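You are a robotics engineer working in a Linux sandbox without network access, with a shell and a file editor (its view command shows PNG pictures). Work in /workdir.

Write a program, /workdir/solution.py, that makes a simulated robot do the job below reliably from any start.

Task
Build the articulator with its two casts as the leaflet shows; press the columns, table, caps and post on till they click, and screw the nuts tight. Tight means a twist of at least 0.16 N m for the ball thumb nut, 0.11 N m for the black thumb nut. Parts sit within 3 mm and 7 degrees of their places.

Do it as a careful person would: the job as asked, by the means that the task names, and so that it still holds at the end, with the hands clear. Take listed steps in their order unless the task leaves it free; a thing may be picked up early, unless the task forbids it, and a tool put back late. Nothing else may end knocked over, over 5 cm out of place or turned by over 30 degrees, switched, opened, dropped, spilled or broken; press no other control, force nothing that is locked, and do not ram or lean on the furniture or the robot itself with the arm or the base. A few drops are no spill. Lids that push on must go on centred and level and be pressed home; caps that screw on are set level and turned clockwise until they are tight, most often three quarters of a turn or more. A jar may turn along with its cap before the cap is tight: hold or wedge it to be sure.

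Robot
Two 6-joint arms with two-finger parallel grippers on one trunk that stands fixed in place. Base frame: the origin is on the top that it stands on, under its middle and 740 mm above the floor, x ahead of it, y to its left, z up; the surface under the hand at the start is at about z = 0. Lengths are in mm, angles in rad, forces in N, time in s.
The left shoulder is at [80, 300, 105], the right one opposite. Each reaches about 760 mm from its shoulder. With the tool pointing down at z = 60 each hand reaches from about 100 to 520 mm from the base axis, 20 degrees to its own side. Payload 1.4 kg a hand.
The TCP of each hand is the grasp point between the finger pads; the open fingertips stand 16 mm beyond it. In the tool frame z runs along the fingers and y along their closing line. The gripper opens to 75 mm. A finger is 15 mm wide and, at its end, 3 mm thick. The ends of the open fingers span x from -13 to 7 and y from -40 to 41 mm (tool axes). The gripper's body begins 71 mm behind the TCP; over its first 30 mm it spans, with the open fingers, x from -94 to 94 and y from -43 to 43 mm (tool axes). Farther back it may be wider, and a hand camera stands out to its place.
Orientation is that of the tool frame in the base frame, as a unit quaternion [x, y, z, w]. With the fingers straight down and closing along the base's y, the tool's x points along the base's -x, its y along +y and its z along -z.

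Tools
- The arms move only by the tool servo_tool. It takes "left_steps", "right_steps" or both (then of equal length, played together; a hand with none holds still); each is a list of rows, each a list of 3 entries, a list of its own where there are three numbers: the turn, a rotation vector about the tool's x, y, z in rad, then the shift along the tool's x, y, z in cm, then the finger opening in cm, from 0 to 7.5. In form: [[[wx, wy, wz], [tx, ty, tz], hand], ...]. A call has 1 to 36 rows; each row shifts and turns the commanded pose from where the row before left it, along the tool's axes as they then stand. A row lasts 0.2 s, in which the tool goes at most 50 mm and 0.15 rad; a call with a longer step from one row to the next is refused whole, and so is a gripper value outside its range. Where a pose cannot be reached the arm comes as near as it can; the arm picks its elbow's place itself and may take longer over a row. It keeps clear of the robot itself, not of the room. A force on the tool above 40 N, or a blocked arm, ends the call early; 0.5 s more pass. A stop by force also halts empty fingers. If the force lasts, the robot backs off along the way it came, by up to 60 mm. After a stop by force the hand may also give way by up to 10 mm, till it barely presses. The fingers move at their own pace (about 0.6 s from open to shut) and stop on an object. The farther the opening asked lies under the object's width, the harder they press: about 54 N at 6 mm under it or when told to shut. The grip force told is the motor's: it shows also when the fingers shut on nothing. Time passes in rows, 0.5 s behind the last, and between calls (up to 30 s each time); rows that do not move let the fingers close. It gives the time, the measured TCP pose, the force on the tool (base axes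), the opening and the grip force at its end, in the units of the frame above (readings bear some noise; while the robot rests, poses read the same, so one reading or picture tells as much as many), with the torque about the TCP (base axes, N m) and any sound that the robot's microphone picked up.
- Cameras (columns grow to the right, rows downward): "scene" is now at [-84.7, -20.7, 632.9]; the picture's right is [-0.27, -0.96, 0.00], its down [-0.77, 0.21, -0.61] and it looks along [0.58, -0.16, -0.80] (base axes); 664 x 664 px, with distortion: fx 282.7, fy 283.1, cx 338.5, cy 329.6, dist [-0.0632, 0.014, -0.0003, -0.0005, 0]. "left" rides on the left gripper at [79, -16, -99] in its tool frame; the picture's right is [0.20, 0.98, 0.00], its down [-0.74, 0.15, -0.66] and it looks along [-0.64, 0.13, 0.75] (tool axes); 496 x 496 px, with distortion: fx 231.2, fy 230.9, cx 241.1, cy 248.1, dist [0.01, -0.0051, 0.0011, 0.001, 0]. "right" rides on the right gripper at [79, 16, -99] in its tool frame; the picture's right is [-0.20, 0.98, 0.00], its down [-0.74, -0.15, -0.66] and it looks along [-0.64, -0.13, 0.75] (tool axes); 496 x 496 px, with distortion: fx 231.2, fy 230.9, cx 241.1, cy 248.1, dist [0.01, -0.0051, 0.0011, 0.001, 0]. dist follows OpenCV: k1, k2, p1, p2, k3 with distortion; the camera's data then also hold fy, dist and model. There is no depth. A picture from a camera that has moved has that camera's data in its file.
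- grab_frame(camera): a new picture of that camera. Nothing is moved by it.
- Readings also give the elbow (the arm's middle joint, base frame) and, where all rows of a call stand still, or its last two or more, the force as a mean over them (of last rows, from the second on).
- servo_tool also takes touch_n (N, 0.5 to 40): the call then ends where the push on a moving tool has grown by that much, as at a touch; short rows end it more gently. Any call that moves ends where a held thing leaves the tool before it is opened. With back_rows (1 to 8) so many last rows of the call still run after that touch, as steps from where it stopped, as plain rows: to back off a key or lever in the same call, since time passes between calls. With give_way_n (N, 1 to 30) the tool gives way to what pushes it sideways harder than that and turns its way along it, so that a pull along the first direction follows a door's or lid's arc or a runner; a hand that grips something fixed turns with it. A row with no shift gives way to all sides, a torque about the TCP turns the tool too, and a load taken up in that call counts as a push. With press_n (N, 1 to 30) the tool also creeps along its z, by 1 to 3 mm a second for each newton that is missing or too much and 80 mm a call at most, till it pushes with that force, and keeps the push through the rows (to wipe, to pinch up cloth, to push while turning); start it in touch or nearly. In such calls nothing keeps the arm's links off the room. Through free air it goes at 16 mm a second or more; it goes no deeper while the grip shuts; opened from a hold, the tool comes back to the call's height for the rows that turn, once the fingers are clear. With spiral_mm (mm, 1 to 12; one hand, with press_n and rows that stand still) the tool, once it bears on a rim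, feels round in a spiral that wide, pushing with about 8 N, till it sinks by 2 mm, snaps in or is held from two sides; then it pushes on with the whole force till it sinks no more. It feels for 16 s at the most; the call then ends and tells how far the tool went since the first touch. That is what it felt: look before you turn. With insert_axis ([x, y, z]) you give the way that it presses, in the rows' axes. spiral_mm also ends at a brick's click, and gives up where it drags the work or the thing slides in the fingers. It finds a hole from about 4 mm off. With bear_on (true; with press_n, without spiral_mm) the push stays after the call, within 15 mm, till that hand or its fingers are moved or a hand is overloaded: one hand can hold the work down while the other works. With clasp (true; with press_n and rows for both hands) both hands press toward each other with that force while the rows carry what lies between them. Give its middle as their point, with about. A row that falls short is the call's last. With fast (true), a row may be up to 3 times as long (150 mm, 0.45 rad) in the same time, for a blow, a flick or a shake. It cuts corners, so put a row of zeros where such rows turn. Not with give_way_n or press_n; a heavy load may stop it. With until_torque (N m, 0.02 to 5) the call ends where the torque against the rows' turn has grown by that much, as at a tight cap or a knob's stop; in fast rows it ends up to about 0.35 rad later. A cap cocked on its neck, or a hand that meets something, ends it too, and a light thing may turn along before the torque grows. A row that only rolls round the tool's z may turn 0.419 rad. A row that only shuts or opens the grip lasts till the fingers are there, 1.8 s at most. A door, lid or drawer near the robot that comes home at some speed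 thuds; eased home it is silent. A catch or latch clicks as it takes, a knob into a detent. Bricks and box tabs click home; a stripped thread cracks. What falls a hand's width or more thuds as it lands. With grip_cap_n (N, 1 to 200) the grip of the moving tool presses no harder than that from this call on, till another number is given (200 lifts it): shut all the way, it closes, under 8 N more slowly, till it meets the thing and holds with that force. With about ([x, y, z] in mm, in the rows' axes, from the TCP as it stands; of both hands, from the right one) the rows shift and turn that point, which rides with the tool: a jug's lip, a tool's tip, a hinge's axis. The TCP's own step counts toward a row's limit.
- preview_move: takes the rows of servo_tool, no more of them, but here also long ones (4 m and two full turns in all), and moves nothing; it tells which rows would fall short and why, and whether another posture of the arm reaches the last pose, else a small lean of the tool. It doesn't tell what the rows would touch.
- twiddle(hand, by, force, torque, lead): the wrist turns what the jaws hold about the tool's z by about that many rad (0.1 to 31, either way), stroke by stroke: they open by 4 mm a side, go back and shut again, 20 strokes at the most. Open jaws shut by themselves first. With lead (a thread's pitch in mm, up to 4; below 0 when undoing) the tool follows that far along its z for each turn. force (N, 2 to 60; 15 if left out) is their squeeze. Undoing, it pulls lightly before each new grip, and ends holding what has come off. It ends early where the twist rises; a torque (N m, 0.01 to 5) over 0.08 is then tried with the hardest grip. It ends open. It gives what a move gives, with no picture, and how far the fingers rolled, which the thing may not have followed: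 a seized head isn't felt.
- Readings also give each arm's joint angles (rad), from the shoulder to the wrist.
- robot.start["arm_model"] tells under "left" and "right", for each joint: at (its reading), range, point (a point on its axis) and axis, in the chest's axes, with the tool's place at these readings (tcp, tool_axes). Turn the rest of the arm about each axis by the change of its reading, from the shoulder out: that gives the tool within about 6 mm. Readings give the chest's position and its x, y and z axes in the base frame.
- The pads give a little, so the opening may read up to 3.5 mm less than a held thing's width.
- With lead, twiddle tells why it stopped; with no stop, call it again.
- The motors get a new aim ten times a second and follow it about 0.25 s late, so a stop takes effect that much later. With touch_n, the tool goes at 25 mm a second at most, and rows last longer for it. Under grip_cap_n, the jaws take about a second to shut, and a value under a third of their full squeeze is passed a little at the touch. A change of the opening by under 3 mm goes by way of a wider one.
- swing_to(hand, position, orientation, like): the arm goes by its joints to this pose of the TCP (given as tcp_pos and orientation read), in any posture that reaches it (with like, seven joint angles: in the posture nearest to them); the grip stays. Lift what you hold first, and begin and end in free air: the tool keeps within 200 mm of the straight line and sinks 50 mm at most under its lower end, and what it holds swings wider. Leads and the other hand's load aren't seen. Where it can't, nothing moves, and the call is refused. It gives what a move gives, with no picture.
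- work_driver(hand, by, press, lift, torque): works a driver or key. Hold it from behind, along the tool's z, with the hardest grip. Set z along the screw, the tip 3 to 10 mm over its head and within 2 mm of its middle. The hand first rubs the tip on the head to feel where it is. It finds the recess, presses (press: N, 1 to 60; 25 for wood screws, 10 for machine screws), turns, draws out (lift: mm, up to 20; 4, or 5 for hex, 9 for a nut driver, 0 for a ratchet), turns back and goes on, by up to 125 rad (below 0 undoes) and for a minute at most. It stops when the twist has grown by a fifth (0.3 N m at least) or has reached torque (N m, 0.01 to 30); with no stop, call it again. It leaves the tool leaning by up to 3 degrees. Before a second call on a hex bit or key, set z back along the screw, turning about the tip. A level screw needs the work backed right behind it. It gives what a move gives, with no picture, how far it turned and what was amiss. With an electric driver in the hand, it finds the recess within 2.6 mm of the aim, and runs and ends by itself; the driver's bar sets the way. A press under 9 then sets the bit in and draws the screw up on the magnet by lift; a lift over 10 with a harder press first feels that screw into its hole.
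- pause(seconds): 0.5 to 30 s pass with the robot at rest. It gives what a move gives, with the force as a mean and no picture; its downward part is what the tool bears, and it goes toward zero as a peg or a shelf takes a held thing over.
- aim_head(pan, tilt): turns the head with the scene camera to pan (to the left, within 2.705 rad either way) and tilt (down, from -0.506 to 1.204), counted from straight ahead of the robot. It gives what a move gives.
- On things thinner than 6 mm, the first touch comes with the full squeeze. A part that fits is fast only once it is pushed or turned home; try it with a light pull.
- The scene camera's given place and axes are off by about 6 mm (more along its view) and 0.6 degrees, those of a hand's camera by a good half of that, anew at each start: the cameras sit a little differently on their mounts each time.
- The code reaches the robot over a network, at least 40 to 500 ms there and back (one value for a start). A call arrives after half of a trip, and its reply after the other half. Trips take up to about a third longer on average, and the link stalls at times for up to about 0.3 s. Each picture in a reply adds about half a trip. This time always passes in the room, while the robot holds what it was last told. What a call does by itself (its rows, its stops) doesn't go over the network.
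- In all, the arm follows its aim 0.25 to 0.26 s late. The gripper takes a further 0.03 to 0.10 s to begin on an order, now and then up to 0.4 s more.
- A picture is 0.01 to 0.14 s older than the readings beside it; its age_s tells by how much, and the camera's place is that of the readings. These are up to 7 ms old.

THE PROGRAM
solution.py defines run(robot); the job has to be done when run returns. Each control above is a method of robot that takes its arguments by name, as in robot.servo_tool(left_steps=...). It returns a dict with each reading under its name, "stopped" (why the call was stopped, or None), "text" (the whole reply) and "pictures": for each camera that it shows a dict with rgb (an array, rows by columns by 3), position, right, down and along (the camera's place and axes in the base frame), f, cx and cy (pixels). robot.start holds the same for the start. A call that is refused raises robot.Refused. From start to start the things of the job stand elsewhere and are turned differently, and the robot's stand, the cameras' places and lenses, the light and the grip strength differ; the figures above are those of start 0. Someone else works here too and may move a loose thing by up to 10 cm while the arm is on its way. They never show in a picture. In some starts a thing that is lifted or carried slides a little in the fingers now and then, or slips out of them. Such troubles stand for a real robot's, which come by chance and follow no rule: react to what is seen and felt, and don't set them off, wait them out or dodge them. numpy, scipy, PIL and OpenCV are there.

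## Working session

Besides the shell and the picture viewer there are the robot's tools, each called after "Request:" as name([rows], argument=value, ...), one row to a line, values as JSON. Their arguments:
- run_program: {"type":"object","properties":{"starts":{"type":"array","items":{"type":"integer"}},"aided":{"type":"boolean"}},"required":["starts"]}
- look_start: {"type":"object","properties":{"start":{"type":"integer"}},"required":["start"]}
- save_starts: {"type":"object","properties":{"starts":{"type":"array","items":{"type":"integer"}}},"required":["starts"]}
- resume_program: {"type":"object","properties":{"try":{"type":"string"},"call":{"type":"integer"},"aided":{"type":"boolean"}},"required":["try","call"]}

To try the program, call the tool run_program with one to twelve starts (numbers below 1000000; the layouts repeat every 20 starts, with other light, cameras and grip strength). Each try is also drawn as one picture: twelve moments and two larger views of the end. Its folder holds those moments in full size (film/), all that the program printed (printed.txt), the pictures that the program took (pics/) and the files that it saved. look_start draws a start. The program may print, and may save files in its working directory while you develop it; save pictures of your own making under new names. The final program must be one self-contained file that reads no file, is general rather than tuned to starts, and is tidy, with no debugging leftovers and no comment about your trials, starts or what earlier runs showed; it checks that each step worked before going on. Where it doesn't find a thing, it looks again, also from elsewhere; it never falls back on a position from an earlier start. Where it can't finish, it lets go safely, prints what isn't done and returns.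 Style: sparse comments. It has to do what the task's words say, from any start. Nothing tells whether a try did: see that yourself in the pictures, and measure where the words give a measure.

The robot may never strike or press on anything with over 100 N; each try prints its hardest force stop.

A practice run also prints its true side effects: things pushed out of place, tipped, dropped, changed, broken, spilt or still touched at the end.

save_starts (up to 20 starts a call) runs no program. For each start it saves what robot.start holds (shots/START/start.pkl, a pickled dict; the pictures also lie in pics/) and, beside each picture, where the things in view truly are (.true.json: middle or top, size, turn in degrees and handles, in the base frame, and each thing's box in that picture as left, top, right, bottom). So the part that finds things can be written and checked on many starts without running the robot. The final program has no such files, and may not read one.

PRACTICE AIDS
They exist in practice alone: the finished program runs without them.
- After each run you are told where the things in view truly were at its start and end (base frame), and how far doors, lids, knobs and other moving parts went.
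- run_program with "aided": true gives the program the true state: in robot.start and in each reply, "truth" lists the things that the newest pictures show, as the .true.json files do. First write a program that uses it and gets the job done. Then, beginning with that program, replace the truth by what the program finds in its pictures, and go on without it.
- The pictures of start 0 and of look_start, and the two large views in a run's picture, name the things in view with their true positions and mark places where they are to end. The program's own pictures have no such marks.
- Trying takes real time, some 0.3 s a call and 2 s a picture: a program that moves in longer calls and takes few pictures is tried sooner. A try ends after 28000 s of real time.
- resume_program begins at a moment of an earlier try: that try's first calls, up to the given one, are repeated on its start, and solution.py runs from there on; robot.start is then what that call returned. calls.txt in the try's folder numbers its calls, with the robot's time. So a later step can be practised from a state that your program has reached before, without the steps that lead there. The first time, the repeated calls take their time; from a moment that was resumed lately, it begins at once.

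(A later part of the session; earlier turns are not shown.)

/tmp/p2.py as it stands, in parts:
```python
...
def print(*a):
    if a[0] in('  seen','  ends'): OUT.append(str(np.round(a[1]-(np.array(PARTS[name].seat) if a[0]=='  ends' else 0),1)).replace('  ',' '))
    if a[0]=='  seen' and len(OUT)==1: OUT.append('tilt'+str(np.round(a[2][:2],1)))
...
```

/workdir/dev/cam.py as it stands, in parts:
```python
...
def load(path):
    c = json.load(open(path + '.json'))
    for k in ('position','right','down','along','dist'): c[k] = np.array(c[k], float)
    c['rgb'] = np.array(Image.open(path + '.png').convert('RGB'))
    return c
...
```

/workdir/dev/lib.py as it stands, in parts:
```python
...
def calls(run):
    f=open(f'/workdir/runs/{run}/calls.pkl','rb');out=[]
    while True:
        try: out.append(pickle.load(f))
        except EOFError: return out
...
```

```bash
cd /workdir; cat src/j_eyes.py; cat dev/wrap.py dev/m7.py dev/build.py dev/rp.py dev/sim.py
```

```text
# ---------------------------------------------------------------- looking

TWINS, TWIN_GAP = ['incisal table', 'black nut'], 29.7
STATIONS = [(-75, -250), (-75, -70), (-75, 90), (-75, 260), (35, -140), (35, -300), (35, 20), (35, 200)]
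OUTSKIRTS = [(-160, -220), (-160, 200), (-20, -400), (-20, 380), (90, -220), (90, 100)]


class Eyes:
    """Keeps the world up to date from pictures."""

    def __init__(self, robot, world, arms):
        self.robot, self.world, self.arms, self.fast, self.chance = robot, world, arms, set(), np.random.default_rng(0)

    def missing(self):
        return [name for name in SHAPES if not self.world.nodes[name].known]

    def look(self, camera, unsure=()):
        """Takes a picture and fits it. Unsure things are fitted after the rest; what is not there is marked missing."""
        world, held = self.world, self.arms.load.get(camera)
        view = View(world, camera, self.arms.listen(self.robot.grab_frame(camera=camera))['pictures'][camera])
        if view.hand and world.gap[camera] > 45 and not held and world.doubt(view.camera, camera)[:3].max() > .25:
            view.best_fit([camera])
        apart = [kin for name in [*unsure, *filter(None, self.arms.load.values())] for kin in world.family(name)]
        view.matches = view.best_fit([name for name in world.things() if name not in apart])
        view.balance()
        if held:
            self.track(view, held)
        if view.quality(view.matches) > .6:
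            poor = [name for name, match in view.matches.items() if telling(match) and not matched(match)]
            for name in [*unsure, *poor]:
                if world.known(name) and name not in ('board', held, *self.fast):
                    self.check(view, name, name in poor)
        return view

    def track(self, view, name):
        """Fits the load. It counts as having slid in the fingers only where that matches clearly better."""
        world, before, best = self.world, self.world.save(), None
        pivot, up = carry(inv(world.nodes[name].local), PAD), world.at(view.hand)[2]
        for slide in (.15, 1.5, 5):
            world.restore(before)
            world.loosen(name, slide * np.array([.5, .05, 1, .002, .03, .002]), pivot, rot((0, np.arctan2(up[0], up[2]), 0)))
            match = view.best_fit([name]).get(name)
            if match and (best is None or match.edge > view.matches[name].edge + .04):
                best, view.matches[name] = world.save(), match
            if not match or match.edge > .93:
                break
        world.restore(best or before)

    def check(self, view, name, moved):
        world, before = self.world, self.world.save()
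        if moved:
            world.loosen(name, spread(2.5, 1.5 * (world.nodes[name].parent != 'board'), .04 * (name in PINS), .05))
        view.matches.update(view.best_fit(world.family(name)))
        if not matched(view.matches.get(name)):
            world.restore(before)
            if telling(view.matches.get(name)) and view.matches[name].edge < .45 and view.hand:
                self.lose(view, name)

    def lose(self, view, name):
        self.world.forget(name)
        self.find(view, self.missing())

    def confirm(self, hand, name):
        """Looks at one thing, and marks it missing unless it is seen."""
        view = self.look(hand, [name])
        if self.world.known(name) and name not in self.fast:
            if not matched(view.matches.get(name)):
                self.lose(view, name)
            elif name in self.arms.fallen:
                view.face(name)

    def twin(self, name):
        """The loose thing that this one could be mistaken for."""
        return next((other for other in TWINS if name in TWINS and other != name and self.world.nodes[other].parent in ('board', None)), None)

    def find(self, view, names, lenient=False):
        """Things of a clear colour go first, so that they are not taken for the grey ones."""
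        world = self.world
        for name in sorted(names, key=lambda n: (n != 'base', n in PINS, SHAPES[n].colour in GREYS, -SHAPES[n].radius * (n not in PINS))):
            name = name if name in self.missing() else self.twin(name)
            if name not in self.missing():
                continue
            before, twin, anyhow = world.save(), self.twin(name), name in PARTS and (lenient or world.nodes[name].parent is not None)
            found = Hunt(view, name, self.chance).findings(anyhow, lenient)
            if twin:
                world.swap(name, twin)
                world.loosen(name, spread(1, 0, 0, 0))
                found += [f._replace(merit=f.merit * (.8 if world.known(name) else 1)) for f in Hunt(view, twin, self.chance).findings(anyhow, lenient)]
            best = max(found, key=lambda finding: finding.merit, default=None)
            world.restore(best.world if best else before)
            if best:
                view.matches[best.name] = best.match

    def survey(self, x, y):
        """Looks over the board from high above a place on it, or above a place nearer to the arm's middle reach."""
        world, arms = self.world, self.arms
        spot = carry(nearest(world.at('board'), 2, np.eye(4)), (x, y, 0))
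        floor, hand = max([SHAPES[name].high[2] for name in self.missing()], default=0), HANDS[int(spot[1] < 0)]
        out, space = (spot - world.chains[hand].point[0]) * (1, 1, 0), Space(world, hand, 75, arms.load[hand], alone=True)
        arms.park(HANDS[hand == 'left'], floor)
        for shift, height in product((0, 30, 60, 100), max(floor + 36, 130) + np.arange(0, 161, 40)):
            T = pose(spot + shift * unit(out) * np.sign(300 - norm(out)), pointing(.6 * heading(out), 0))
            goal = above(world, hand, T, height)
            if goal is not None and space.clearance(goal) > 18:
                arms.travel(hand, goal, 75, floor)
                break
        return self.look(hand)

    def overview(self):
        for hand in HANDS:
            self.arms.park(hand, max([SHAPES[name].high[2] for name in self.missing()], default=0))
        return self.look('scene')

    def discover(self):
        """Finds the board and the coloured things from the head, and the rest from the hands."""
        for hand in HANDS:
            View(self.world, hand, self.robot.start['pictures'][hand]).best_fit([hand])
            self.arms.play(hand, [self.world.q[hand] - np.eye(6)[1] * lift for lift in (.03, .08, .16, .25)])
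        for pan, tilt in ((None, None), (0, 1.05), (-.3, 1.15)):
            if pan is not None:
                self.world.sense(self.robot.aim_head(pan=pan, tilt=tilt))
                self.world.nodes['scene'].known = False
            view = self.overview()
            if view.find_board() and view.find_board() and matched(view.best_fit(['board']).get('board')):
                self.find(view, [n for n in self.missing() if n == 'base' or n not in PINS and SHAPES[n].colour not in GREYS])
                self.world.loosen_alone('board', spread(3, 1, 0, .01))
                for name in self.world.family('board')[1:]:
                    self.world.loosen(name, spread(1.5, 0, 0, .03))
                return
            self.world.nodes['board'].known = False
        raise Defeat('the board was not found')

    def hint(self, name):
        """Where on the board a thing was last."""
        world = self.world
        return carry(inv(nearest(world.at('board'), 2, np.eye(4))) @ world.at(name), SHAPES[name].middle)[:2]

    def inspect(self, name):
        """Looks afresh for a thing where it is believed to be."""
        self.world.forget(name)
        self.search()

    def search(self):
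        """Looks for what is missing: where it was last, where the head sees it, and all over the board."""
        world = self.world
        for lenient in (False, True):
            seen_before = [name for name in self.missing() if world.nodes[name].parent]
            stations = STATIONS + lenient * OUTSKIRTS
            for name in seen_before[:1]:
                self.find(self.survey(*self.hint(name) + self.chance.normal(0, 12, 2)), self.missing(), lenient)
                if name in self.missing():
                    self.find(self.overview(), [name])
                    if name in self.missing():
                        stations = sorted(stations, key=lambda spot: norm(spot - self.hint(name)))
                    else:
                        world.forget(name)
                        stations = [self.hint(name)] + stations
            for station in stations:
                if not self.missing():
                    return
                self.find(self.survey(*station), self.missing(), lenient)
        if self.missing():
            raise Defeat('not found: ' + ', '.join(self.missing()))


# ================================================================ DEV ONLY
import pickle, os, time, sys, traceback, builtins, glob
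from PIL import Image, ImageDraw
np.set_printoptions(precision=2, suppress=True, linewidth=200)
LOG = open('log.txt', 'w', buffering=1)
def log(*a): builtins.print(*a, file=LOG)
SAID = []
def print(*a):
    log(*a)
    if not str(a[0]).startswith(' ') and (len(SAID) < 6 or str(a[0])[0].isupper()): SAID.append(a); builtins.print(str(a[0])[:60])
def short(k):
    out = {}
    for a, v in k.items():
        if a.endswith('_steps'):
            out[a[0]] = f"{len(v)}rows {np.round(10 * np.sum([r[1] for r in v], 0), 1)} {np.round(np.sum([r[0] for r in v], 0), 2)} g{10 * v[-1][2]:.0f}"
        else: out[a] = np.round(v, 2).tolist() if isinstance(v, (list, float)) else v
    return ' '.join(f'{a}={v}' for a, v in out.items())
class Spy:
    def __init__(s, robot):
        s.r, s.start, s.Refused, s.n, s.f = robot, robot.start, robot.Refused, 0, open('calls.pkl', 'wb')
        pickle.dump(robot.start, s.f); s.t = 0
    def __getattr__(s, name):
        def call(**k):
            s.n += 1
            try: r = getattr(s.r, name)(**k)
            except s.Refused as e:
                log(s.n, name, short(k), 'REFUSED', e); pickle.dump((name, k, None), s.f); raise
            pickle.dump((name, k, dict(r)), s.f); s.f.flush()
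            if name != 'grab_frame':
                s.t = r['time']
                h = k.get('hand') or ('left' if 'left_steps' in k else 'right')
                extra = [l[:60] for l in r['text'].split('\n') if l.strip() and not l.startswith(('left_', 'right_', 'chest', 'head', 'time')) and 'joints allow' not in l]
                log(s.n, f"t{r['time']:.0f}", '' if name == 'servo_tool' else name, short(k), '->', r[h + '_tcp_pos'], 'F', r[h + '_force'], 'M', r[h + '_moment'], 'gap', r[h + '_finger_gap'], r[h + '_gripper_force'], *extra)
            return r
        return call
def overlay(view, S=2, gamma=.75, text=''):
    w = view.world; im = cv2.resize((255 * (view.picture.rgb / 255.) ** gamma).astype(np.uint8), None, fx=S, fy=S, interpolation=cv2.INTER_CUBIC)
    for n, (i, _, _) in (view.visible(w.things()) if w.things() else {}).items():
        e = view.edges(w.shape(n), w.relative(n, view.camera)[0], i)
        for p in (e.pixel + .5) * S - .5: cv2.circle(im, (int(round(p[0])), int(round(p[1]))), 0, (0, 255, 255), -1)
    im = Image.fromarray(im); im = im.rotate(180) if view.hand else im
    ImageDraw.Draw(im).text((5, im.height - 14), text, fill=(255, 255, 0))
    return im
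_look = Eyes.look
def look(self, camera, *a, **k):
    t = time.process_time(); v = _look(self, camera, *a, **k); n = self.robot.n
    focus = [x for x in [*(a[0] if a else ()), self.arms.load.get(camera)] if x]
    log(n, 'LOOK', camera, f'{time.process_time() - t:.1f}s all {weighted(v.matches.values()):.2f}', {x: np.round(m, 2).tolist() for x, m in v.matches.items() if x in focus or not matched(m)})
    os.makedirs('ov', exist_ok=True); overlay(v, text=f'{n} {camera} {focus}').save(f'ov/{n:04d}.jpg', quality=88)
    return v
Eyes.look = look
TRUE = {'base': (310, -85), 'red column': (420, 155), 'blue column': (420, 220), 'cross bar': (230, 55), 'left ball nut': (360, 155), 'right ball nut': (360, 220), 'incisal table': (300, 155), 'black nut': (405, -50),
 'left teal cap': (240, 160), 'right teal cap': (240, 220), 'red cap': (405, -110), 'post': (300, 220), 'green plate': (225, -200), 'lower cast': (230, -297), 'upper cast': (230, -394), 'wax bite': (327, 60), 'orange plate': (320, -240), 'upper frame': (430, -360),
 'left lock pin': (415, -170), 'right lock pin': (415, -210), 'incisal pin': (415, -250), 'rack': (415, -210)}
def prior(w):
    w.put('board', None, flat(305, -85, 8), spread(.3, .05, .0003, .001))
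    for n, (x, y) in TRUE.items():
        w.put(n, None, flat(x, y, 8), spread(.5, .05, .04 if 'pin' in n else .001, .005)); w.attach(n, 'board')
def snapshot(job):
    shapes = {n: x.shape for n, x in job.world.nodes.items()}
    for x in job.world.nodes.values(): x.shape = None
    def plain(o): return {k: v for k, v in vars(o).items() if k not in ('robot', 'world', 'arms', 'eyes')}
    w = dict(vars(job.world)); w['nodes'] = {n: vars(x) for n, x in w['nodes'].items()}; w['chains'] = {n: vars(x) for n, x in w['chains'].items()}
    os.makedirs('snap', exist_ok=True)
    pickle.dump((w, plain(job.arms), plain(job.eyes), plain(job), job.arms.robot.n), open(f'snap/{job.arms.robot.n:04d}.pkl', 'wb'))
    for n, x in job.world.nodes.items(): x.shape = shapes[n]
    log('SNAP', job.arms.robot.n)
def revive(robot, path):
    w, arms, eyes, rest, robot.n = pickle.load(open(path, 'rb'))
    def make(cls, d):
        o = cls.__new__(cls); vars(o).update(d); return o
    w['nodes'] = {n: make(Node, dict(d, shape=SHAPES.get(n))) for n, d in w['nodes'].items()}; w['chains'] = {n: make(Chain, d) for n, d in w['chains'].items()}; w['located'] = {}
    world = make(World, w); A = Arms(robot, world); vars(A).update(arms); E = Eyes(robot, world, A); vars(E).update(eyes)
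    return make(Job, dict(rest, world=world, arms=A, eyes=E))
START = int(os.getcwd().rsplit('start', 1)[1]) if 'start' in os.getcwd() else -1
_add = Job.add
def add(self, name):
    log('ADD', name); snapshot(self)
    return _add(self, name)
Job.add = add
_plan = plan_move
def plan_move(world, name, *a):
    t = time.process_time(); p = _plan(world, name, *a)
    log(f'  plan {time.process_time() - t:.1f}s', p and f"{p.hand} c{p.cost:.2f} grip{PARTS[name].grips.index(p.grip)} pitch {np.degrees(slant(p.grasp)):.0f} slant {np.degrees(slant(p.pose)):.0f} yaw {np.degrees(wrap(yaw_of(p.pose)+np.pi)):.0f}")
    return p
_find = Eyes.find
def find(self, view, names, *a):
    t = time.process_time(); was = self.missing(); _find(self, view, names, *a); w = self.world
    if was:
        log(f'  FIND {time.process_time() - t:.1f}s', {n: (np.round(w.relative(n, 'board')[0][:2, 3] + (305, -85)).astype(int).tolist(), round(np.degrees(tilt_of(w.at(n)))), np.round(view.matches.get(n, 0), 2).tolist()) for n in was if n not in self.missing()}, 'still', self.missing())
        overlay(view, text='find').save(f'ov/{self.robot.n:04d}f.jpg', quality=88)
Eyes.find = find
def state(job, n):
    w = job.world; B = w.relative('base', 'board')[0]
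    print('  nut', w.nodes[n].local[:3, 3], 'base', B[:2, 3], np.degrees(yaw_of(B)).round(2))
TRIES, LIMIT = 8, 2500
class Enough(BaseException): pass
_run, _add2 = run, Job.add
def add(self, name):
    if self.arms.robot.t > LIMIT: raise Enough
    return _add2(self, name)
Job.add = add
def run(robot):
    robot = Spy(robot)
    try: _run(robot)
    except Enough: builtins.print('time limit')
    except Exception as e:
        log(traceback.format_exc()); builtins.print(repr(e))
    builtins.print('t', round(robot.t), 'calls', robot.n, 'cpu', round(time.process_time()))
import sys,glob
s=''.join(open(f).read() for f in sorted(glob.glob('/workdir/src/[a-z]_*.py')))
if len(sys.argv)>1: s+=open('/workdir/dev/wrap.py').read()+'\n'+open(sys.argv[1]).read()
open('/workdir/solution.py','w').write(s);compile(s,'solution.py','exec');print(len(s.split('\n')),'lines')
exec(open('/workdir/dev/u2.py').read().split("if __name__")[0])
class Done(BaseException): pass
class Tape:
    class Refused(Exception): pass
    def __init__(s,run,n,upto=1e9):
        s.C=CALLS.get(run) or CALLS.setdefault(run,calls(run));s.start,s.n,s.upto=s.C[0],n,upto
    def __getattr__(s,name):
        def call(**k):
            s.n+=1
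            if s.n>s.upto or s.n>=len(s.C) or s.C[s.n][0]!=name: raise Done
            return s.C[s.n][2]
        return call
def jobat(run,n,upto=1e9):
    r=Tape(run,n,upto);w=snapworld(run,n);_,arms,eyes,rest,_=pickle.load(open(f'/workdir/runs/{run}/snap/{n:04d}.pkl','rb'))
    A=Arms(r,w);vars(A).update(arms);E=Eyes(r,w,A);vars(E).update(eyes);J=make(Job,dict(rest,world=w,arms=A,eyes=E));J.tape=r
    return J
def snaps(run,name):
    L=open(f'/workdir/runs/{run}/log.txt').read().split('\n')
    return [int(L[i+1].split()[1]) for i,l in enumerate(L) if l=='ADD '+name]
def replay(run,n,name,upto=1e9):
    J=jobat(run,n,upto)
    try: J.add(name)
    except (Trouble,Defeat) as e: print('  !',e)
    except Done: print('  (tape ends at',J.tape.n,')')
    return J
def reshape(name,shape):
    SHAPES[name]=shape.done();PARTS[name]=PARTS[name]._replace(shape=SHAPES[name])
"""Offline smoke test: a kinematic robot without pictures (looks are skipped)."""
import sys,os;os.environ['OMP_NUM_THREADS']='1'
os.makedirs('/tmp/sim_start'+sys.argv[1],exist_ok=True);os.chdir('/tmp/sim_start'+sys.argv[1])
exec(compile(open('/workdir/solution.py').read(),'solution.py','exec'))
class Fake:
    class Refused(Exception): pass
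    def __init__(s,st):
        s.start=st;s.r={k:v for k,v in st.items() if k!='pictures'};s.T={h:pose(st[h+'_tcp_pos'],Rotation.from_quat(st[h+'_orientation']).as_matrix()) for h in HANDS};s.t=0
        s.ch={h:Chain(st['arm_model'][h],np.array(st['chest position'])) for h in HANDS};s.q={h:np.array(st[h+'_joint angles'])[Chain.JOINTS] for h in HANDS}
    def servo_tool(s,**k):
        for h in HANDS:
            rows=k.get(h+'_steps',[]);assert len(rows)<=36
            for w,t,g in rows:
                assert norm(w)<=.15*(3 if k.get('fast') else 1);assert norm(t)<=5*(3 if k.get('fast') else 1)
                s.T[h]=s.T[h]@pose(np.array(t)*10,rot(w));s.q[h]=s.ch[h].solve(s.T[h],s.q[h]);s.t+=.2
                assert s.ch[h].room(s.q[h])>-.02,s.q[h]
                s.r[h+'_finger_gap']=g*10 if g else WIDTH[0]
            q=np.insert(s.q[h],2,0);s.r.update({h+'_tcp_pos':s.T[h][:3,3].round(1).tolist(),h+'_orientation':Rotation.from_matrix(s.T[h][:3,:3]).as_quat().tolist(),h+'_joint angles':q.tolist()})
        s.t+=.7;j=JOB[0];n=(j.due()+['post'])[0]
        for h in HANDS: s.r[h+'_moment']=[0,0,.4 if n in TIGHT and j.world.known(n) and j.miss(n)[2]<.7 else .09]
        return dict(s.r,time=s.t,stopped=None,text='',heard='snap' if 'touch_n' in k else '')
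    def twiddle(s,**k): return dict(s.r,time=s.t,stopped=None,text='')
WIDTH=[0]
_reach=Job.reach
def reach(self,name,plan): WIDTH[0]=plan.grip.width-1;return _reach(self,name,plan)
Job.reach=reach
class V: pass
def nolook(self,camera,unsure=()):
    w=self.world;n=self.arms.load.get(camera)
    if n and norm(JOB[0].miss(n)[:2])<3 and JOB[0].miss(n)[2]<THREAD*(PARTS[n].joint=='screw'):
        h=JOB[0].miss(n)[2]-THREAD*(PARTS[n].joint=='screw');self.arms.line(camera,raised(w.at(camera),-h))
    v=V();v.matches={n:Match(1,100,1,1) for n in SHAPES};return v
JOB=[];_i=Job.__init__
def init(s,r): _i(s,r);JOB.append(s)
Job.__init__=init
Eyes.look=nolook
Eyes.find=lambda *a:None
Eyes.discover=lambda self:prior(self.world)
t0=time.time();F=Fake(pickle.load(open(f'/workdir/shots/{sys.argv[1]}/start.pkl','rb')));run(F);builtins.print('cpu',round(time.time()-t0),'sim',round(F.t))
```

View /workdir/pics/leaflet.png

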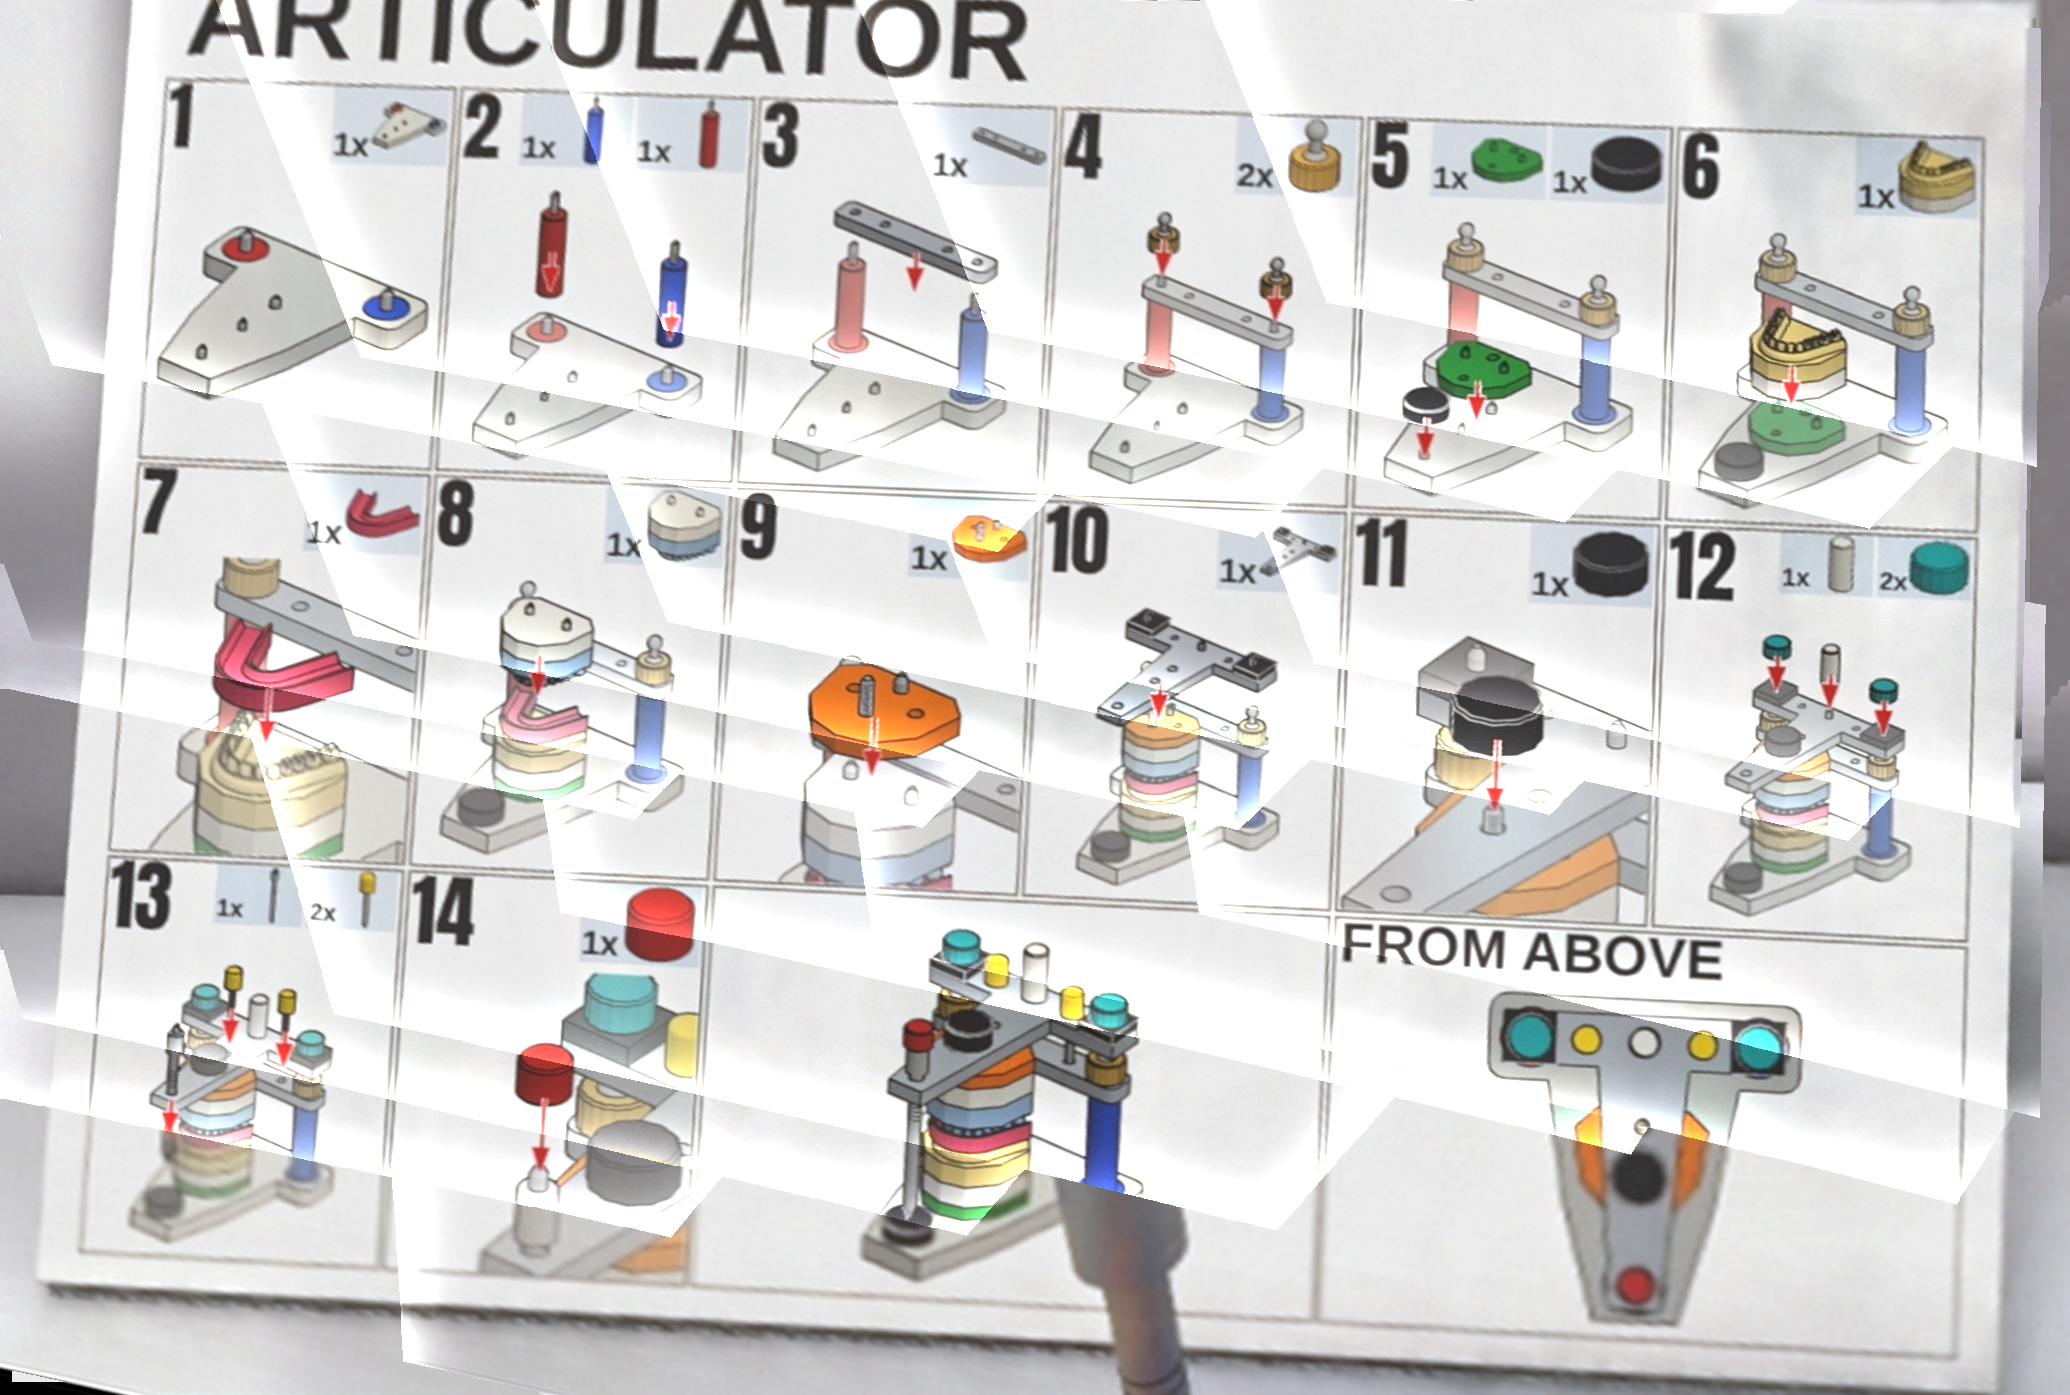

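```bash
cd /workdir; ls runs | tail -12; ls runs/$(ls runs | tail -1); cat > /tmp/t1.py <<'E'
import pickle,glob,re,collections
C=collections.Counter();ex={}
for f in glob.glob('/workdir/runs/01[3-6]*/calls.pkl'):
    fh=open(f,'rb');pickle.load(fh)
    while 1:
        try:n,k,r=pickle.load(fh)
        except Exception:break
        if r and n=='servo_tool':
            for l in r['text'].split('\n'):
                if l.strip() and not l.startswith(('left_','right_','chest','head','time')):
                    key=re.sub(r'[-0-9.]+','#',l)[:90];C[key]+=1;ex[key]=(l[:420],r['stopped'])
for k,v in C.most_common():print(v,ex[k])
E
python3 /tmp/t1.py; head -c 1500 dev/u3.py; echo; echo ------; head -c 2500 dev/u4.py; echo ------; cat dev/lib.py; echo -----; head -c 1200 dev/u2.py; nproc
```

```text
015_start14
015_start15
015_start16
015_start17
015_start18
015_start19
015_start8
015_start9
016_start20
016_start21
016_start22
016_start23
calls.pkl
calls.txt
film
film.png
log.txt
ov
pics
printed.txt
snap
solution.py
1967 ("right joints allow a turn about the tool's z of: [0.698, -3.491]", None)
1026 ("left joints allow a turn about the tool's z of: [2.094, -2.094]", None)
40 ('heard: snap', None)
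39 ("stopped in row 6 (right hand): the force on the tool changed by as much as was asked; the commanded pose now lies on the row's line, as far along as the tool got", "stopped in row 6 (right hand): the force on the tool changed by as much as was asked; the commanded pose now lies on the row's line, as far along as the tool got")
10 ('stopped in row 5 (right hand): the torque grew by the amount asked; the commanded pose is now the measured one', 'stopped in row 5 (right hand): the torque grew by the amount asked; the commanded pose is now the measured one')
6 ("stopped in row 10 (left hand): the force on the tool changed by as much as was asked; the commanded pose now lies on the row's line, as far along as the tool got", "stopped in row 10 (left hand): the force on the tool changed by as much as was asked; the commanded pose now lies on the row's line, as far along as the tool got")
3 ('stopped in row 6 (right hand): the held thing left the tool; the commanded pose is now the measured one', 'stopped in row 6 (right hand): the held thing left the tool; the commanded pose is now the measured one')
3 ('heard: pop', None)
3 ("right hand out of reach, approached as far as the arm can: row 1 (row 1: the arm would meet the robot's body; short by 3.0 mm and 0.0 rad)", None)
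2 ('heard: thud', None)
2 ('stopped in row 13 (left hand): the held thing left the tool; the commanded pose is now the measured one', 'stopped in row 13 (left hand): the held thing left the tool; the commanded pose is now the measured one')
1 ('heard: thud, thud', None)
1 ("right hand out of reach, approached as far as the arm can: row 27 (row 27: the arm can't take that pose from this posture; short by 4.0 mm and 0.017 rad)", None)
"""replay discovery on recorded pictures"""
exec(open('/workdir/dev/lib.py').read())
class Replay:
    def __init__(s,C): s.C,s.start,s.i=C,C[0],0
    def grab_frame(s,camera): return s.C[s.i][2]
def replay(run,show=False):
    C=calls(run);R=Replay(C);w=World(R.start,SHAPES);A=Arms(R,w);E=Eyes(R,w,A);out=[];ims=[];t0=time.process_time()
    for hand in HANDS: View(w,hand,R.start['pictures'][hand]).best_fit([hand])
    for R.i in range(1,len(C)):
        name,k,r=C[R.i]
        if name!='grab_frame':
            if k.get('grip_cap_n'): break
            w.sense(r);continue
        v=E.look(k['camera']);was=E.missing()
        if not w.known('board'):
            v.find_board() and v.find_board() and v.best_fit(['board'])
            E.find(v,[n for n in E.missing() if n=='base' or n not in PINS and SHAPES[n].colour not in GREYS])
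            w.loosen_alone('board',spread(3,1,0,.01))
            for name in w.family('board')[1:]: w.loosen(name,spread(1.5,0,0,.03))
        else: E.find(v,E.missing())
        out.append(len(E.missing()))
        if show: print(R.i,{n:np.round(v.matches[n],2).tolist() for n in was if n not in E.missing() and n in v.matches});ims.append(overlay(v,1))
        if not E.missing() or len(out)>7: break
    B=nearest(w.at('board'),2,np.eye(4));bad={}
    for n in TRUE:
        if w.known(n):
            T=inv(B)@w.at(n);p=T[:2,3]+(305,-85);kin=[m for m in TRUE if m.replace('left','right')==n.replace('left','right')]
            d=min(norm(p-TRUE[m]) for
------
"""find dropped things in recorded pictures"""
exec(open('/workdir/dev/u2.py').read().split("if __name__")[0])
KEY={'green plate':'green mounting plate','lower cast':'yellow lower cast','wax bite':'pink wax bite','upper cast':'blue upper cast','orange plate':'orange mounting plate','left lock pin':'yellow lock pin','right lock pin':'yellow lock pin','left ball nut':'ball thumb nut','right ball nut':'ball thumb nut','black nut':'black thumb nut','left teal cap':'teal','right teal cap':'teal'}
def test(run,which):
    ims=[];C=CALLS[run]=calls(run)
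    snaps=[int(f[-8:-4]) for f in sorted(glob.glob(f'/workdir/runs/{run}/snap/*.pkl'))]
    snaps=[n for n in snaps[1:] if C[n][0]=='grab_frame' and C[n][1]['camera']!='scene']
    for n in snaps[which]:
        w,v,truth=viewat(run,n);E=Eyes(None,w,None);was=E.missing();t=time.process_time();E.find(v,was);line=[]
        B=flat(305,-85,8)@inv(nearest(w.at('board'),2,np.eye(4)))
        for name in was:
            cands=[x for x in truth if KEY.get(name,name) in x['name']]
            if w.known(name):
                T=B@w.at(name);P=carry(T,SHAPES[name].corners);c=carry(T,SHAPES[name].middle)
                x=min(cands,key=lambda x:norm(c-x['centre']),default=None)
                s=f"{name} tilt{np.degrees(tilt_of(T)):.0f}"+(f"/{x['tilt']} d{norm(c-x['centre']):.0f}" if x else f' {c.round()}')+(f" e{v.matches[name].edge:.2f}" if name in v.matches else ' swapped');line.append(s)
                ims.append(crop(v,name,200,f'{n} '+s))
        print(run[4:],n,f'{time.process_time()-t:.0f}s',' | '.join(line),'-- miss',[m for m in E.missing()],flush=True)
    return ims
if __name__=='__main__':
    ims=[]
    for run in sys.argv[2:]: ims+=test('015_start'+run,slice(-6,None))
    tile(ims,9,f'/workdir/pics/{sys.argv[1]}.png')
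------
import os;os.environ['OMP_NUM_THREADS']=os.environ['OPENBLAS_NUM_THREADS']='1'
import sys,glob,pickle,time,os,json
from PIL import Image,ImageDraw
for _f in sorted(glob.glob('/workdir/src/[a-z]_*.py')): exec(compile(open(_f).read(),_f,'exec'))
np.set_printoptions(precision=2,suppress=True,linewidth=170)
def tile(ims,cols,out='/workdir/pics/a.png'):
    w=max(i.width for i in ims);h=max(i.height for i in ims)
    W=Image.new('RGB',(w*cols,h*((len(ims)+cols-1)//cols)))
    for k,i in enumerate(ims): W.paste(i,(k%cols*w,k//cols*h))
    W.save(out)
def overlay(view,S=2,names=None,gamma=.75,text=''):
    w=view.world;im=cv2.resize((255*(view.picture.rgb/255.)**gamma).astype(np.uint8),None,fx=S,fy=S,interpolation=cv2.INTER_CUBIC)
    for group in ([w.things()]+([[view.hand]] if view.hand else []) if names is None else [names] if names else []):
        for n,(i,_,_) in view.visible(group).items():
            if len(i):
                e=view.edges(w.shape(n),w.relative(n,view.camera)[0],i)
                for p in (e.pixel+.5)*S-.5: cv2.circle(im,(int(round(p[0])),int(round(p[1]))),0,(0,255,255),-1)
    im=Image.fromarray(im);im=im.rotate(180) if view.hand else im
    if text: ImageDraw.Draw(im).text((5,im.height-14),text,fill=(255,255,0))
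    return im
TRUE={'base':(310,-85),'red column':(420,155),'blue column':(420,220),'cross bar':(230,55),'left ball nut':(360,155),'right ball nut':(360,220),'incisal table':(300,155),'black nut':(405,-50),
 'left teal cap':(240,160),'right teal cap':(240,220),'red cap':(405,-110),'post':(300,220),'green plate':(225,-200),'lower cast':(230,-297),'upper cast':(230,-394),'wax bite':(327,60),'orange plate':(320,-240),'upper frame':(430,-360),
 'left lock pin':(415,-170),'right lock pin':(415,-210),'incisal pin':(415,-250),'rack':(415,-210)}
def loadlog(run):
    L=pickle.load(open(f'/workdir/runs/{run}/log.pkl','rb'));return L['log'] if isinstance(L,dict) else L
def loadstart(s): return pickle.load(open(f'/workdir/shots/{s}/start.pkl','rb'))
def trueworld(st,sig=.3):
    w=World(st,SHAPES);w.put('board',None,flat(305,-85,8),spread(.3,.05,.0003,.001))
    for n,(x,y) in TRUE.items():
        w.put(n,None,flat(x,y,8),spread(sig,.05,.04 if 'pin' in n else .001,.003));w.attach(n,'board')
    return w
def calls(run):
    f=open(f'/workdir/runs/{run}/calls.pkl','rb');out=[]
    while True:
        try: out.append(pickle.load(f))
        except EOFError: return out
def make(cls,d):
    o=cls.__new__(cls);vars(o).update(d);return o
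def snapworld(run,n):
    w,arms,eyes,rest,k=pickle.load(open(f'/workdir/runs/{run}/snap/{n:04d}.pkl','rb'))
    w['nodes']={n:make(Node,dict(d,shape=SHAPES.get(n))) for n,d in w['nodes'].items()};st=pickle.load(open(f'/workdir/runs/{run}/calls.pkl','rb'));w['chains']={h:Chain(st['arm_model'][h],np.array(st['chest position'])) for h in HANDS} if 'arm_model' in st else {n:make(Chain,d) for n,d in w['chains'].items()};w['located']={}
    return make(World,w)
def scatter(x,y,c=None,title='',W=310,H=260):
    im=Image.new('RGB',(W,H),'white');d=ImageDraw.Draw(im);x=np.asarray(x);y=np.asarray(y)
    x0,x1,y0,y1=min(x.min(),0),max(x.max(),0),min(y.min(),0),max(y.max(),0)
    X=lambda v:12+(v-x0)/(x1-x0+1e-9)*(W-24);Y=lambda v:H-22-(v-y0)/(y1-y0+1e-9)*(H-44)
    d.line([X(0),0,X(0),H],fill='grey');d.line([0,Y(0),W,Y(0)],fill='grey');d.rectangle([0,0,W-1,H-1],outline='black')
    for k in range(len(x)):
        v=0 if c is None else float(np.clip(c[k],-1,1));d.ellipse([X(x[k])-2.5,Y(y[k])-2.5,X(x[k])+2.5,Y(y[k])+2.5],fill=(int(255*max(v,0)),int(160*(1-abs(v))),int(255*max(-v,0))))
    d.text((4,2),f'{title} y {y0:.2f}..{y1:.2f}',fill='black');d.text((4,H-12),f'x {x0:.2f}..{x1:.2f}',fill='black');return im
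-----
exec(open('/workdir/dev/lib.py').read())
def viewat(run,n):
    """the view of the picture taken at call n (a snapshot with that number must exist)"""
    C=CALLS.setdefault(run,None) or CALLS.__setitem__(run,calls(run)) or CALLS[run]
    w=snapworld(run,n);cam=C[n][1]['camera'];v=View(w,cam,C[n][2]['pictures'][cam]);return w,v,C[n][2].get('truth')
CALLS={}
def crop(v,name,size=300,text=''):
    w=v.world;im=overlay(v,3,[name]);c=v.pixels(carry(w.at(name),SHAPES[name].middle))*3
    r=max(90,3*1.25*SHAPES[name].radius*v.picture.focal[0]/norm(carry(w.relative(name,v.camera)[0],SHAPES[name].middle)))
    if v.hand: c=im.width-c
    im=im.crop((int(c[0]-r),int(c[1]-r),int(c[0]+r),int(c[1]+r))).resize((size,size),Image.LANCZOS);ImageDraw.Draw(im).text((2,2),text,fill=(255,255,0));return im
if __name__=='__main__':
    ims=[]
    for run,n,name in [('015_start12',96,'red column'),('015_start12',96,'left teal cap'),('015_start11',91,'upper frame'),('015_start19',73,'upper cast'),('015_start17',89,'green plate')]:
        w,v,truth=viewat(run,n);t=time.process_time();h=Hunt(v,name,np.random.default_rng(0));t1=time.process_time()
        for free in (False,True):
            G=h.guesses(re2
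```

```bash
cd /workdir; for s in 20 21 22 23; do echo == $s; grep -E "stroke|  range" runs/016_start$s/log.txt | awk '{ if ($1=="range") print; else print $2,$3,$4,$5,$6,$7,$8,$9,$10,$11,$12,$13,$14,$15 }' | cut -c1-100 | awk '/range/{print; n=0; next} {n++; if (n>=9) print n": "$0}' | head -34; done; cat runs/016_start21/printed.txt | head -20
```

```text
== 20
  range left 16
  range left 15
== 21
  range right 15
9: 14 [ 0.25 -0.19 1.44] twist 0.01999999999999999 25.200000000000003 base [4.88 0.72] 0.05  
10: 14 [ 0.23 -0.19 0.9 ] twist 0.0 25.200000000000003 base [4.8 0.84] 0.04 
11: 14 [ 0.23 -0.19 0.51] twist 0.16 25.200000000000003 base [4.5 0.95] -0.21  
12: 4 [ 0.23 -0.18 0.62] twist 0.16999999999999998 25.200000000000003 base [4.52 0.91] -0.25  
13: 4 [ 0.23 -0.18 0.72] twist 0.29 30.200000000000003 base [4.57 0.99] -0.22  
  range right 15
9: 14 [0.25 0.05 1.8 ] twist -0.020000000000000004 25.200000000000003 base [4.65 0.61] -0.04  
10: 14 [0.24 0.06 1.24] twist -0.020000000000000004 25.200000000000003 base [4.63 0.56] -0.05   
11: 14 [0.23 0.05 0.87] twist 0.15000000000000002 25.200000000000003 base [4.75 0.61] -0.11   
12: 4 [0.23 0.05 1. ] twist 0.20999999999999996 25.200000000000003 base [4.72 0.51] -0.12  
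13: 4 [0.23 0.05 1.06] twist 0.27999999999999997 30.200000000000003 base [4.77 0.39] -0.13   
  range right 16
9: 15 [0.13 0.3 0.82] twist 0.04000000000000001 21.7 base [ 4.44 -0.64] -0.22  
10: 15 [0.17 0.36 0.56] twist 0.22000000000000003 21.7 base [ 4.77 -1.1 ] -0.83 
11: 4 [0.19 0.39 0.66] twist 0.15 21.7 base [ 4.68 -0.74] -0.87  
12: 4 [0.22 0.42 0.73] twist 0.22000000000000003 26.7 base [ 4.87 -0.77] -0.86  
== 22
  range right 15
9: 14 [ 0.21 -0.25 0.97] twist 0.010000000000000009 25.200000000000003 base [5.14 1.06] -0.15  
10: 14 [ 0.19 -0.26 0.4 ] twist -0.03 25.200000000000003 base [5.17 1.15] -0.15 
11: 14 [ 0.17 -0.26 -0.01] twist 0.13 25.200000000000003 base [5.06 1.24] -0.25  
12: 4 [ 0.15 -0.24 0.02] twist 0.23 25.200000000000003 base [5.14 1.34] -0.24  
13: 4 [ 0.14 -0.24 0.19] twist 0.25 30.200000000000003 base [5.11 1.44] -0.22  
  range right 16
9: 15 [ 0.27 -0.34 1.04] twist 0.0050000000000000044 25.200000000000003 base [5.21 0.98] -0.13  
10: 15 [ 0.27 -0.32 0.58] twist 0.135 25.200000000000003 base [5.2 0.92] -0.15  
11: 4 [ 0.26 -0.29 0.63] twist 0.17500000000000002 25.200000000000003 base [5.24 0.96] -0.15  
12: 4 [ 0.25 -0.27 0.65] twist 0.135 30.200000000000003 base [5.17 0.96] -0.11  
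13: 4 [ 0.26 -0.24 0.72] twist 0.14500000000000002 35.2 base [5.25 0.95] -0.13  
14: 4 [ 0.27 -0.22 0.8 ] twist 0.095 40.2 base [5.21 0.87] -0.14 
15: 4 [ 0.28 -0.2 0.85] twist 0.10500000000000001 45.2 base [5.18 0.98] -0.13  
16: 4 [ 0.28 -0.18 0.84] twist 0.155 50.2 base [5.21 0.95] -0.14  
17: 4 [ 0.28 -0.16 0.83] twist 0.525 55 base [5.21 0.94] -0.18  
  range right 16
9: 15 [-0.06 -0.31 1.19] twist -0.020000000000000004 21.7 base [5.03 0.12] -0.06   
10: 15 [-0.06 -0.3 0.58] twist 0.19 21.7 base [4.86 0.27] -1.1   
11: 4 [-0.07 -0.32 0.66] twist 0.32 21.7 base [4.91 0.33] -1.26   
== 23
  range right 15
9: 14 [ 0.21 -0.11 1.6 ] twist -0.010000000000000009 25.200000000000003 base [4.84 0.62] 0.06 
10: 14 [ 0.21 -0.12 1.08] twist 0.01999999999999999 25.200000000000003 base [4.81 0.64] 0.08  
11: 14 [ 0.2 -0.1 0.66] twist 0.13999999999999999 25.200000000000003 base [4.6 0.65] -0.12  
12: 4 [ 0.19 -0.1 0.79] twist 0.13 25.200000000000003 base [4.56 0.7 ] -0.15 
13: 4 [ 0.2 -0.09 0.79] twist 0.2 30.200000000000003 base [4.7 0.88] -0.11  
14: 4 [ 0.21 -0.1 0.83] twist 0.16999999999999998 35.2 base [4.69 0.91] -0.1  
15: 4 [ 0.2 -0.09 0.79] twist -0.05 40.2 base [4.77 0.96] -0.18  
16: 4 [ 0.2 -0.09 0.85] twist 0.37 40.2 base [4.86 1.06] -0.15  
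  range right 15
9: 14 [ 0.21 -0.18 1.75] twist 0.03 25.200000000000003 base [4.84 0.76] -0.08  
10: 14 [ 0.2 -0.17 1.17] twist 0.04000000000000001 25.200000000000003 base [4.82 0.75] -0.08  
11: 14 [ 0.19 -0.16 0.81] twist 0.17 25.200000000000003 base [4.84 0.77] -0.12  
12: 4 [ 0.18 -0.16 0.94] twist 0.2 25.200000000000003 base [4.83 0.76] -0.09  
13: 4 [ 0.17 -0.15 0.95] twist 0.21000000000000002 30.200000000000003 base [4.86 0.74] -0.13  
14: 4 [ 0.16 -0.15 0.95] twist 0.26 35.2 base [4.84 0.69] -0.13  
  range right 16
9: 15 [ 0.26 -0.34 1.82] twist 0.009999999999999995 21.7 base [ 4.56 -0.05] 0.27 
10: 15 [ 0.25 -0.33 1.49] twist 0.2 21.7 base [ 4.74 -0.18] -0.36 
11: 4 [ 0.24 -0.32 1.68] twist 0.22999999999999998 21.7 base [ 4.78 -0.29] -0.44 
the right teal cap does not sit right
the incisal pin does not sit right
the incisal pin does not sit right
the incisal pin does not sit right
the incisal pin does not sit right
the incisal pin does not sit right
Not done: incisal pin, left lock pin, right lock pin, red ca
t 1376 calls 581 cpu 283
```

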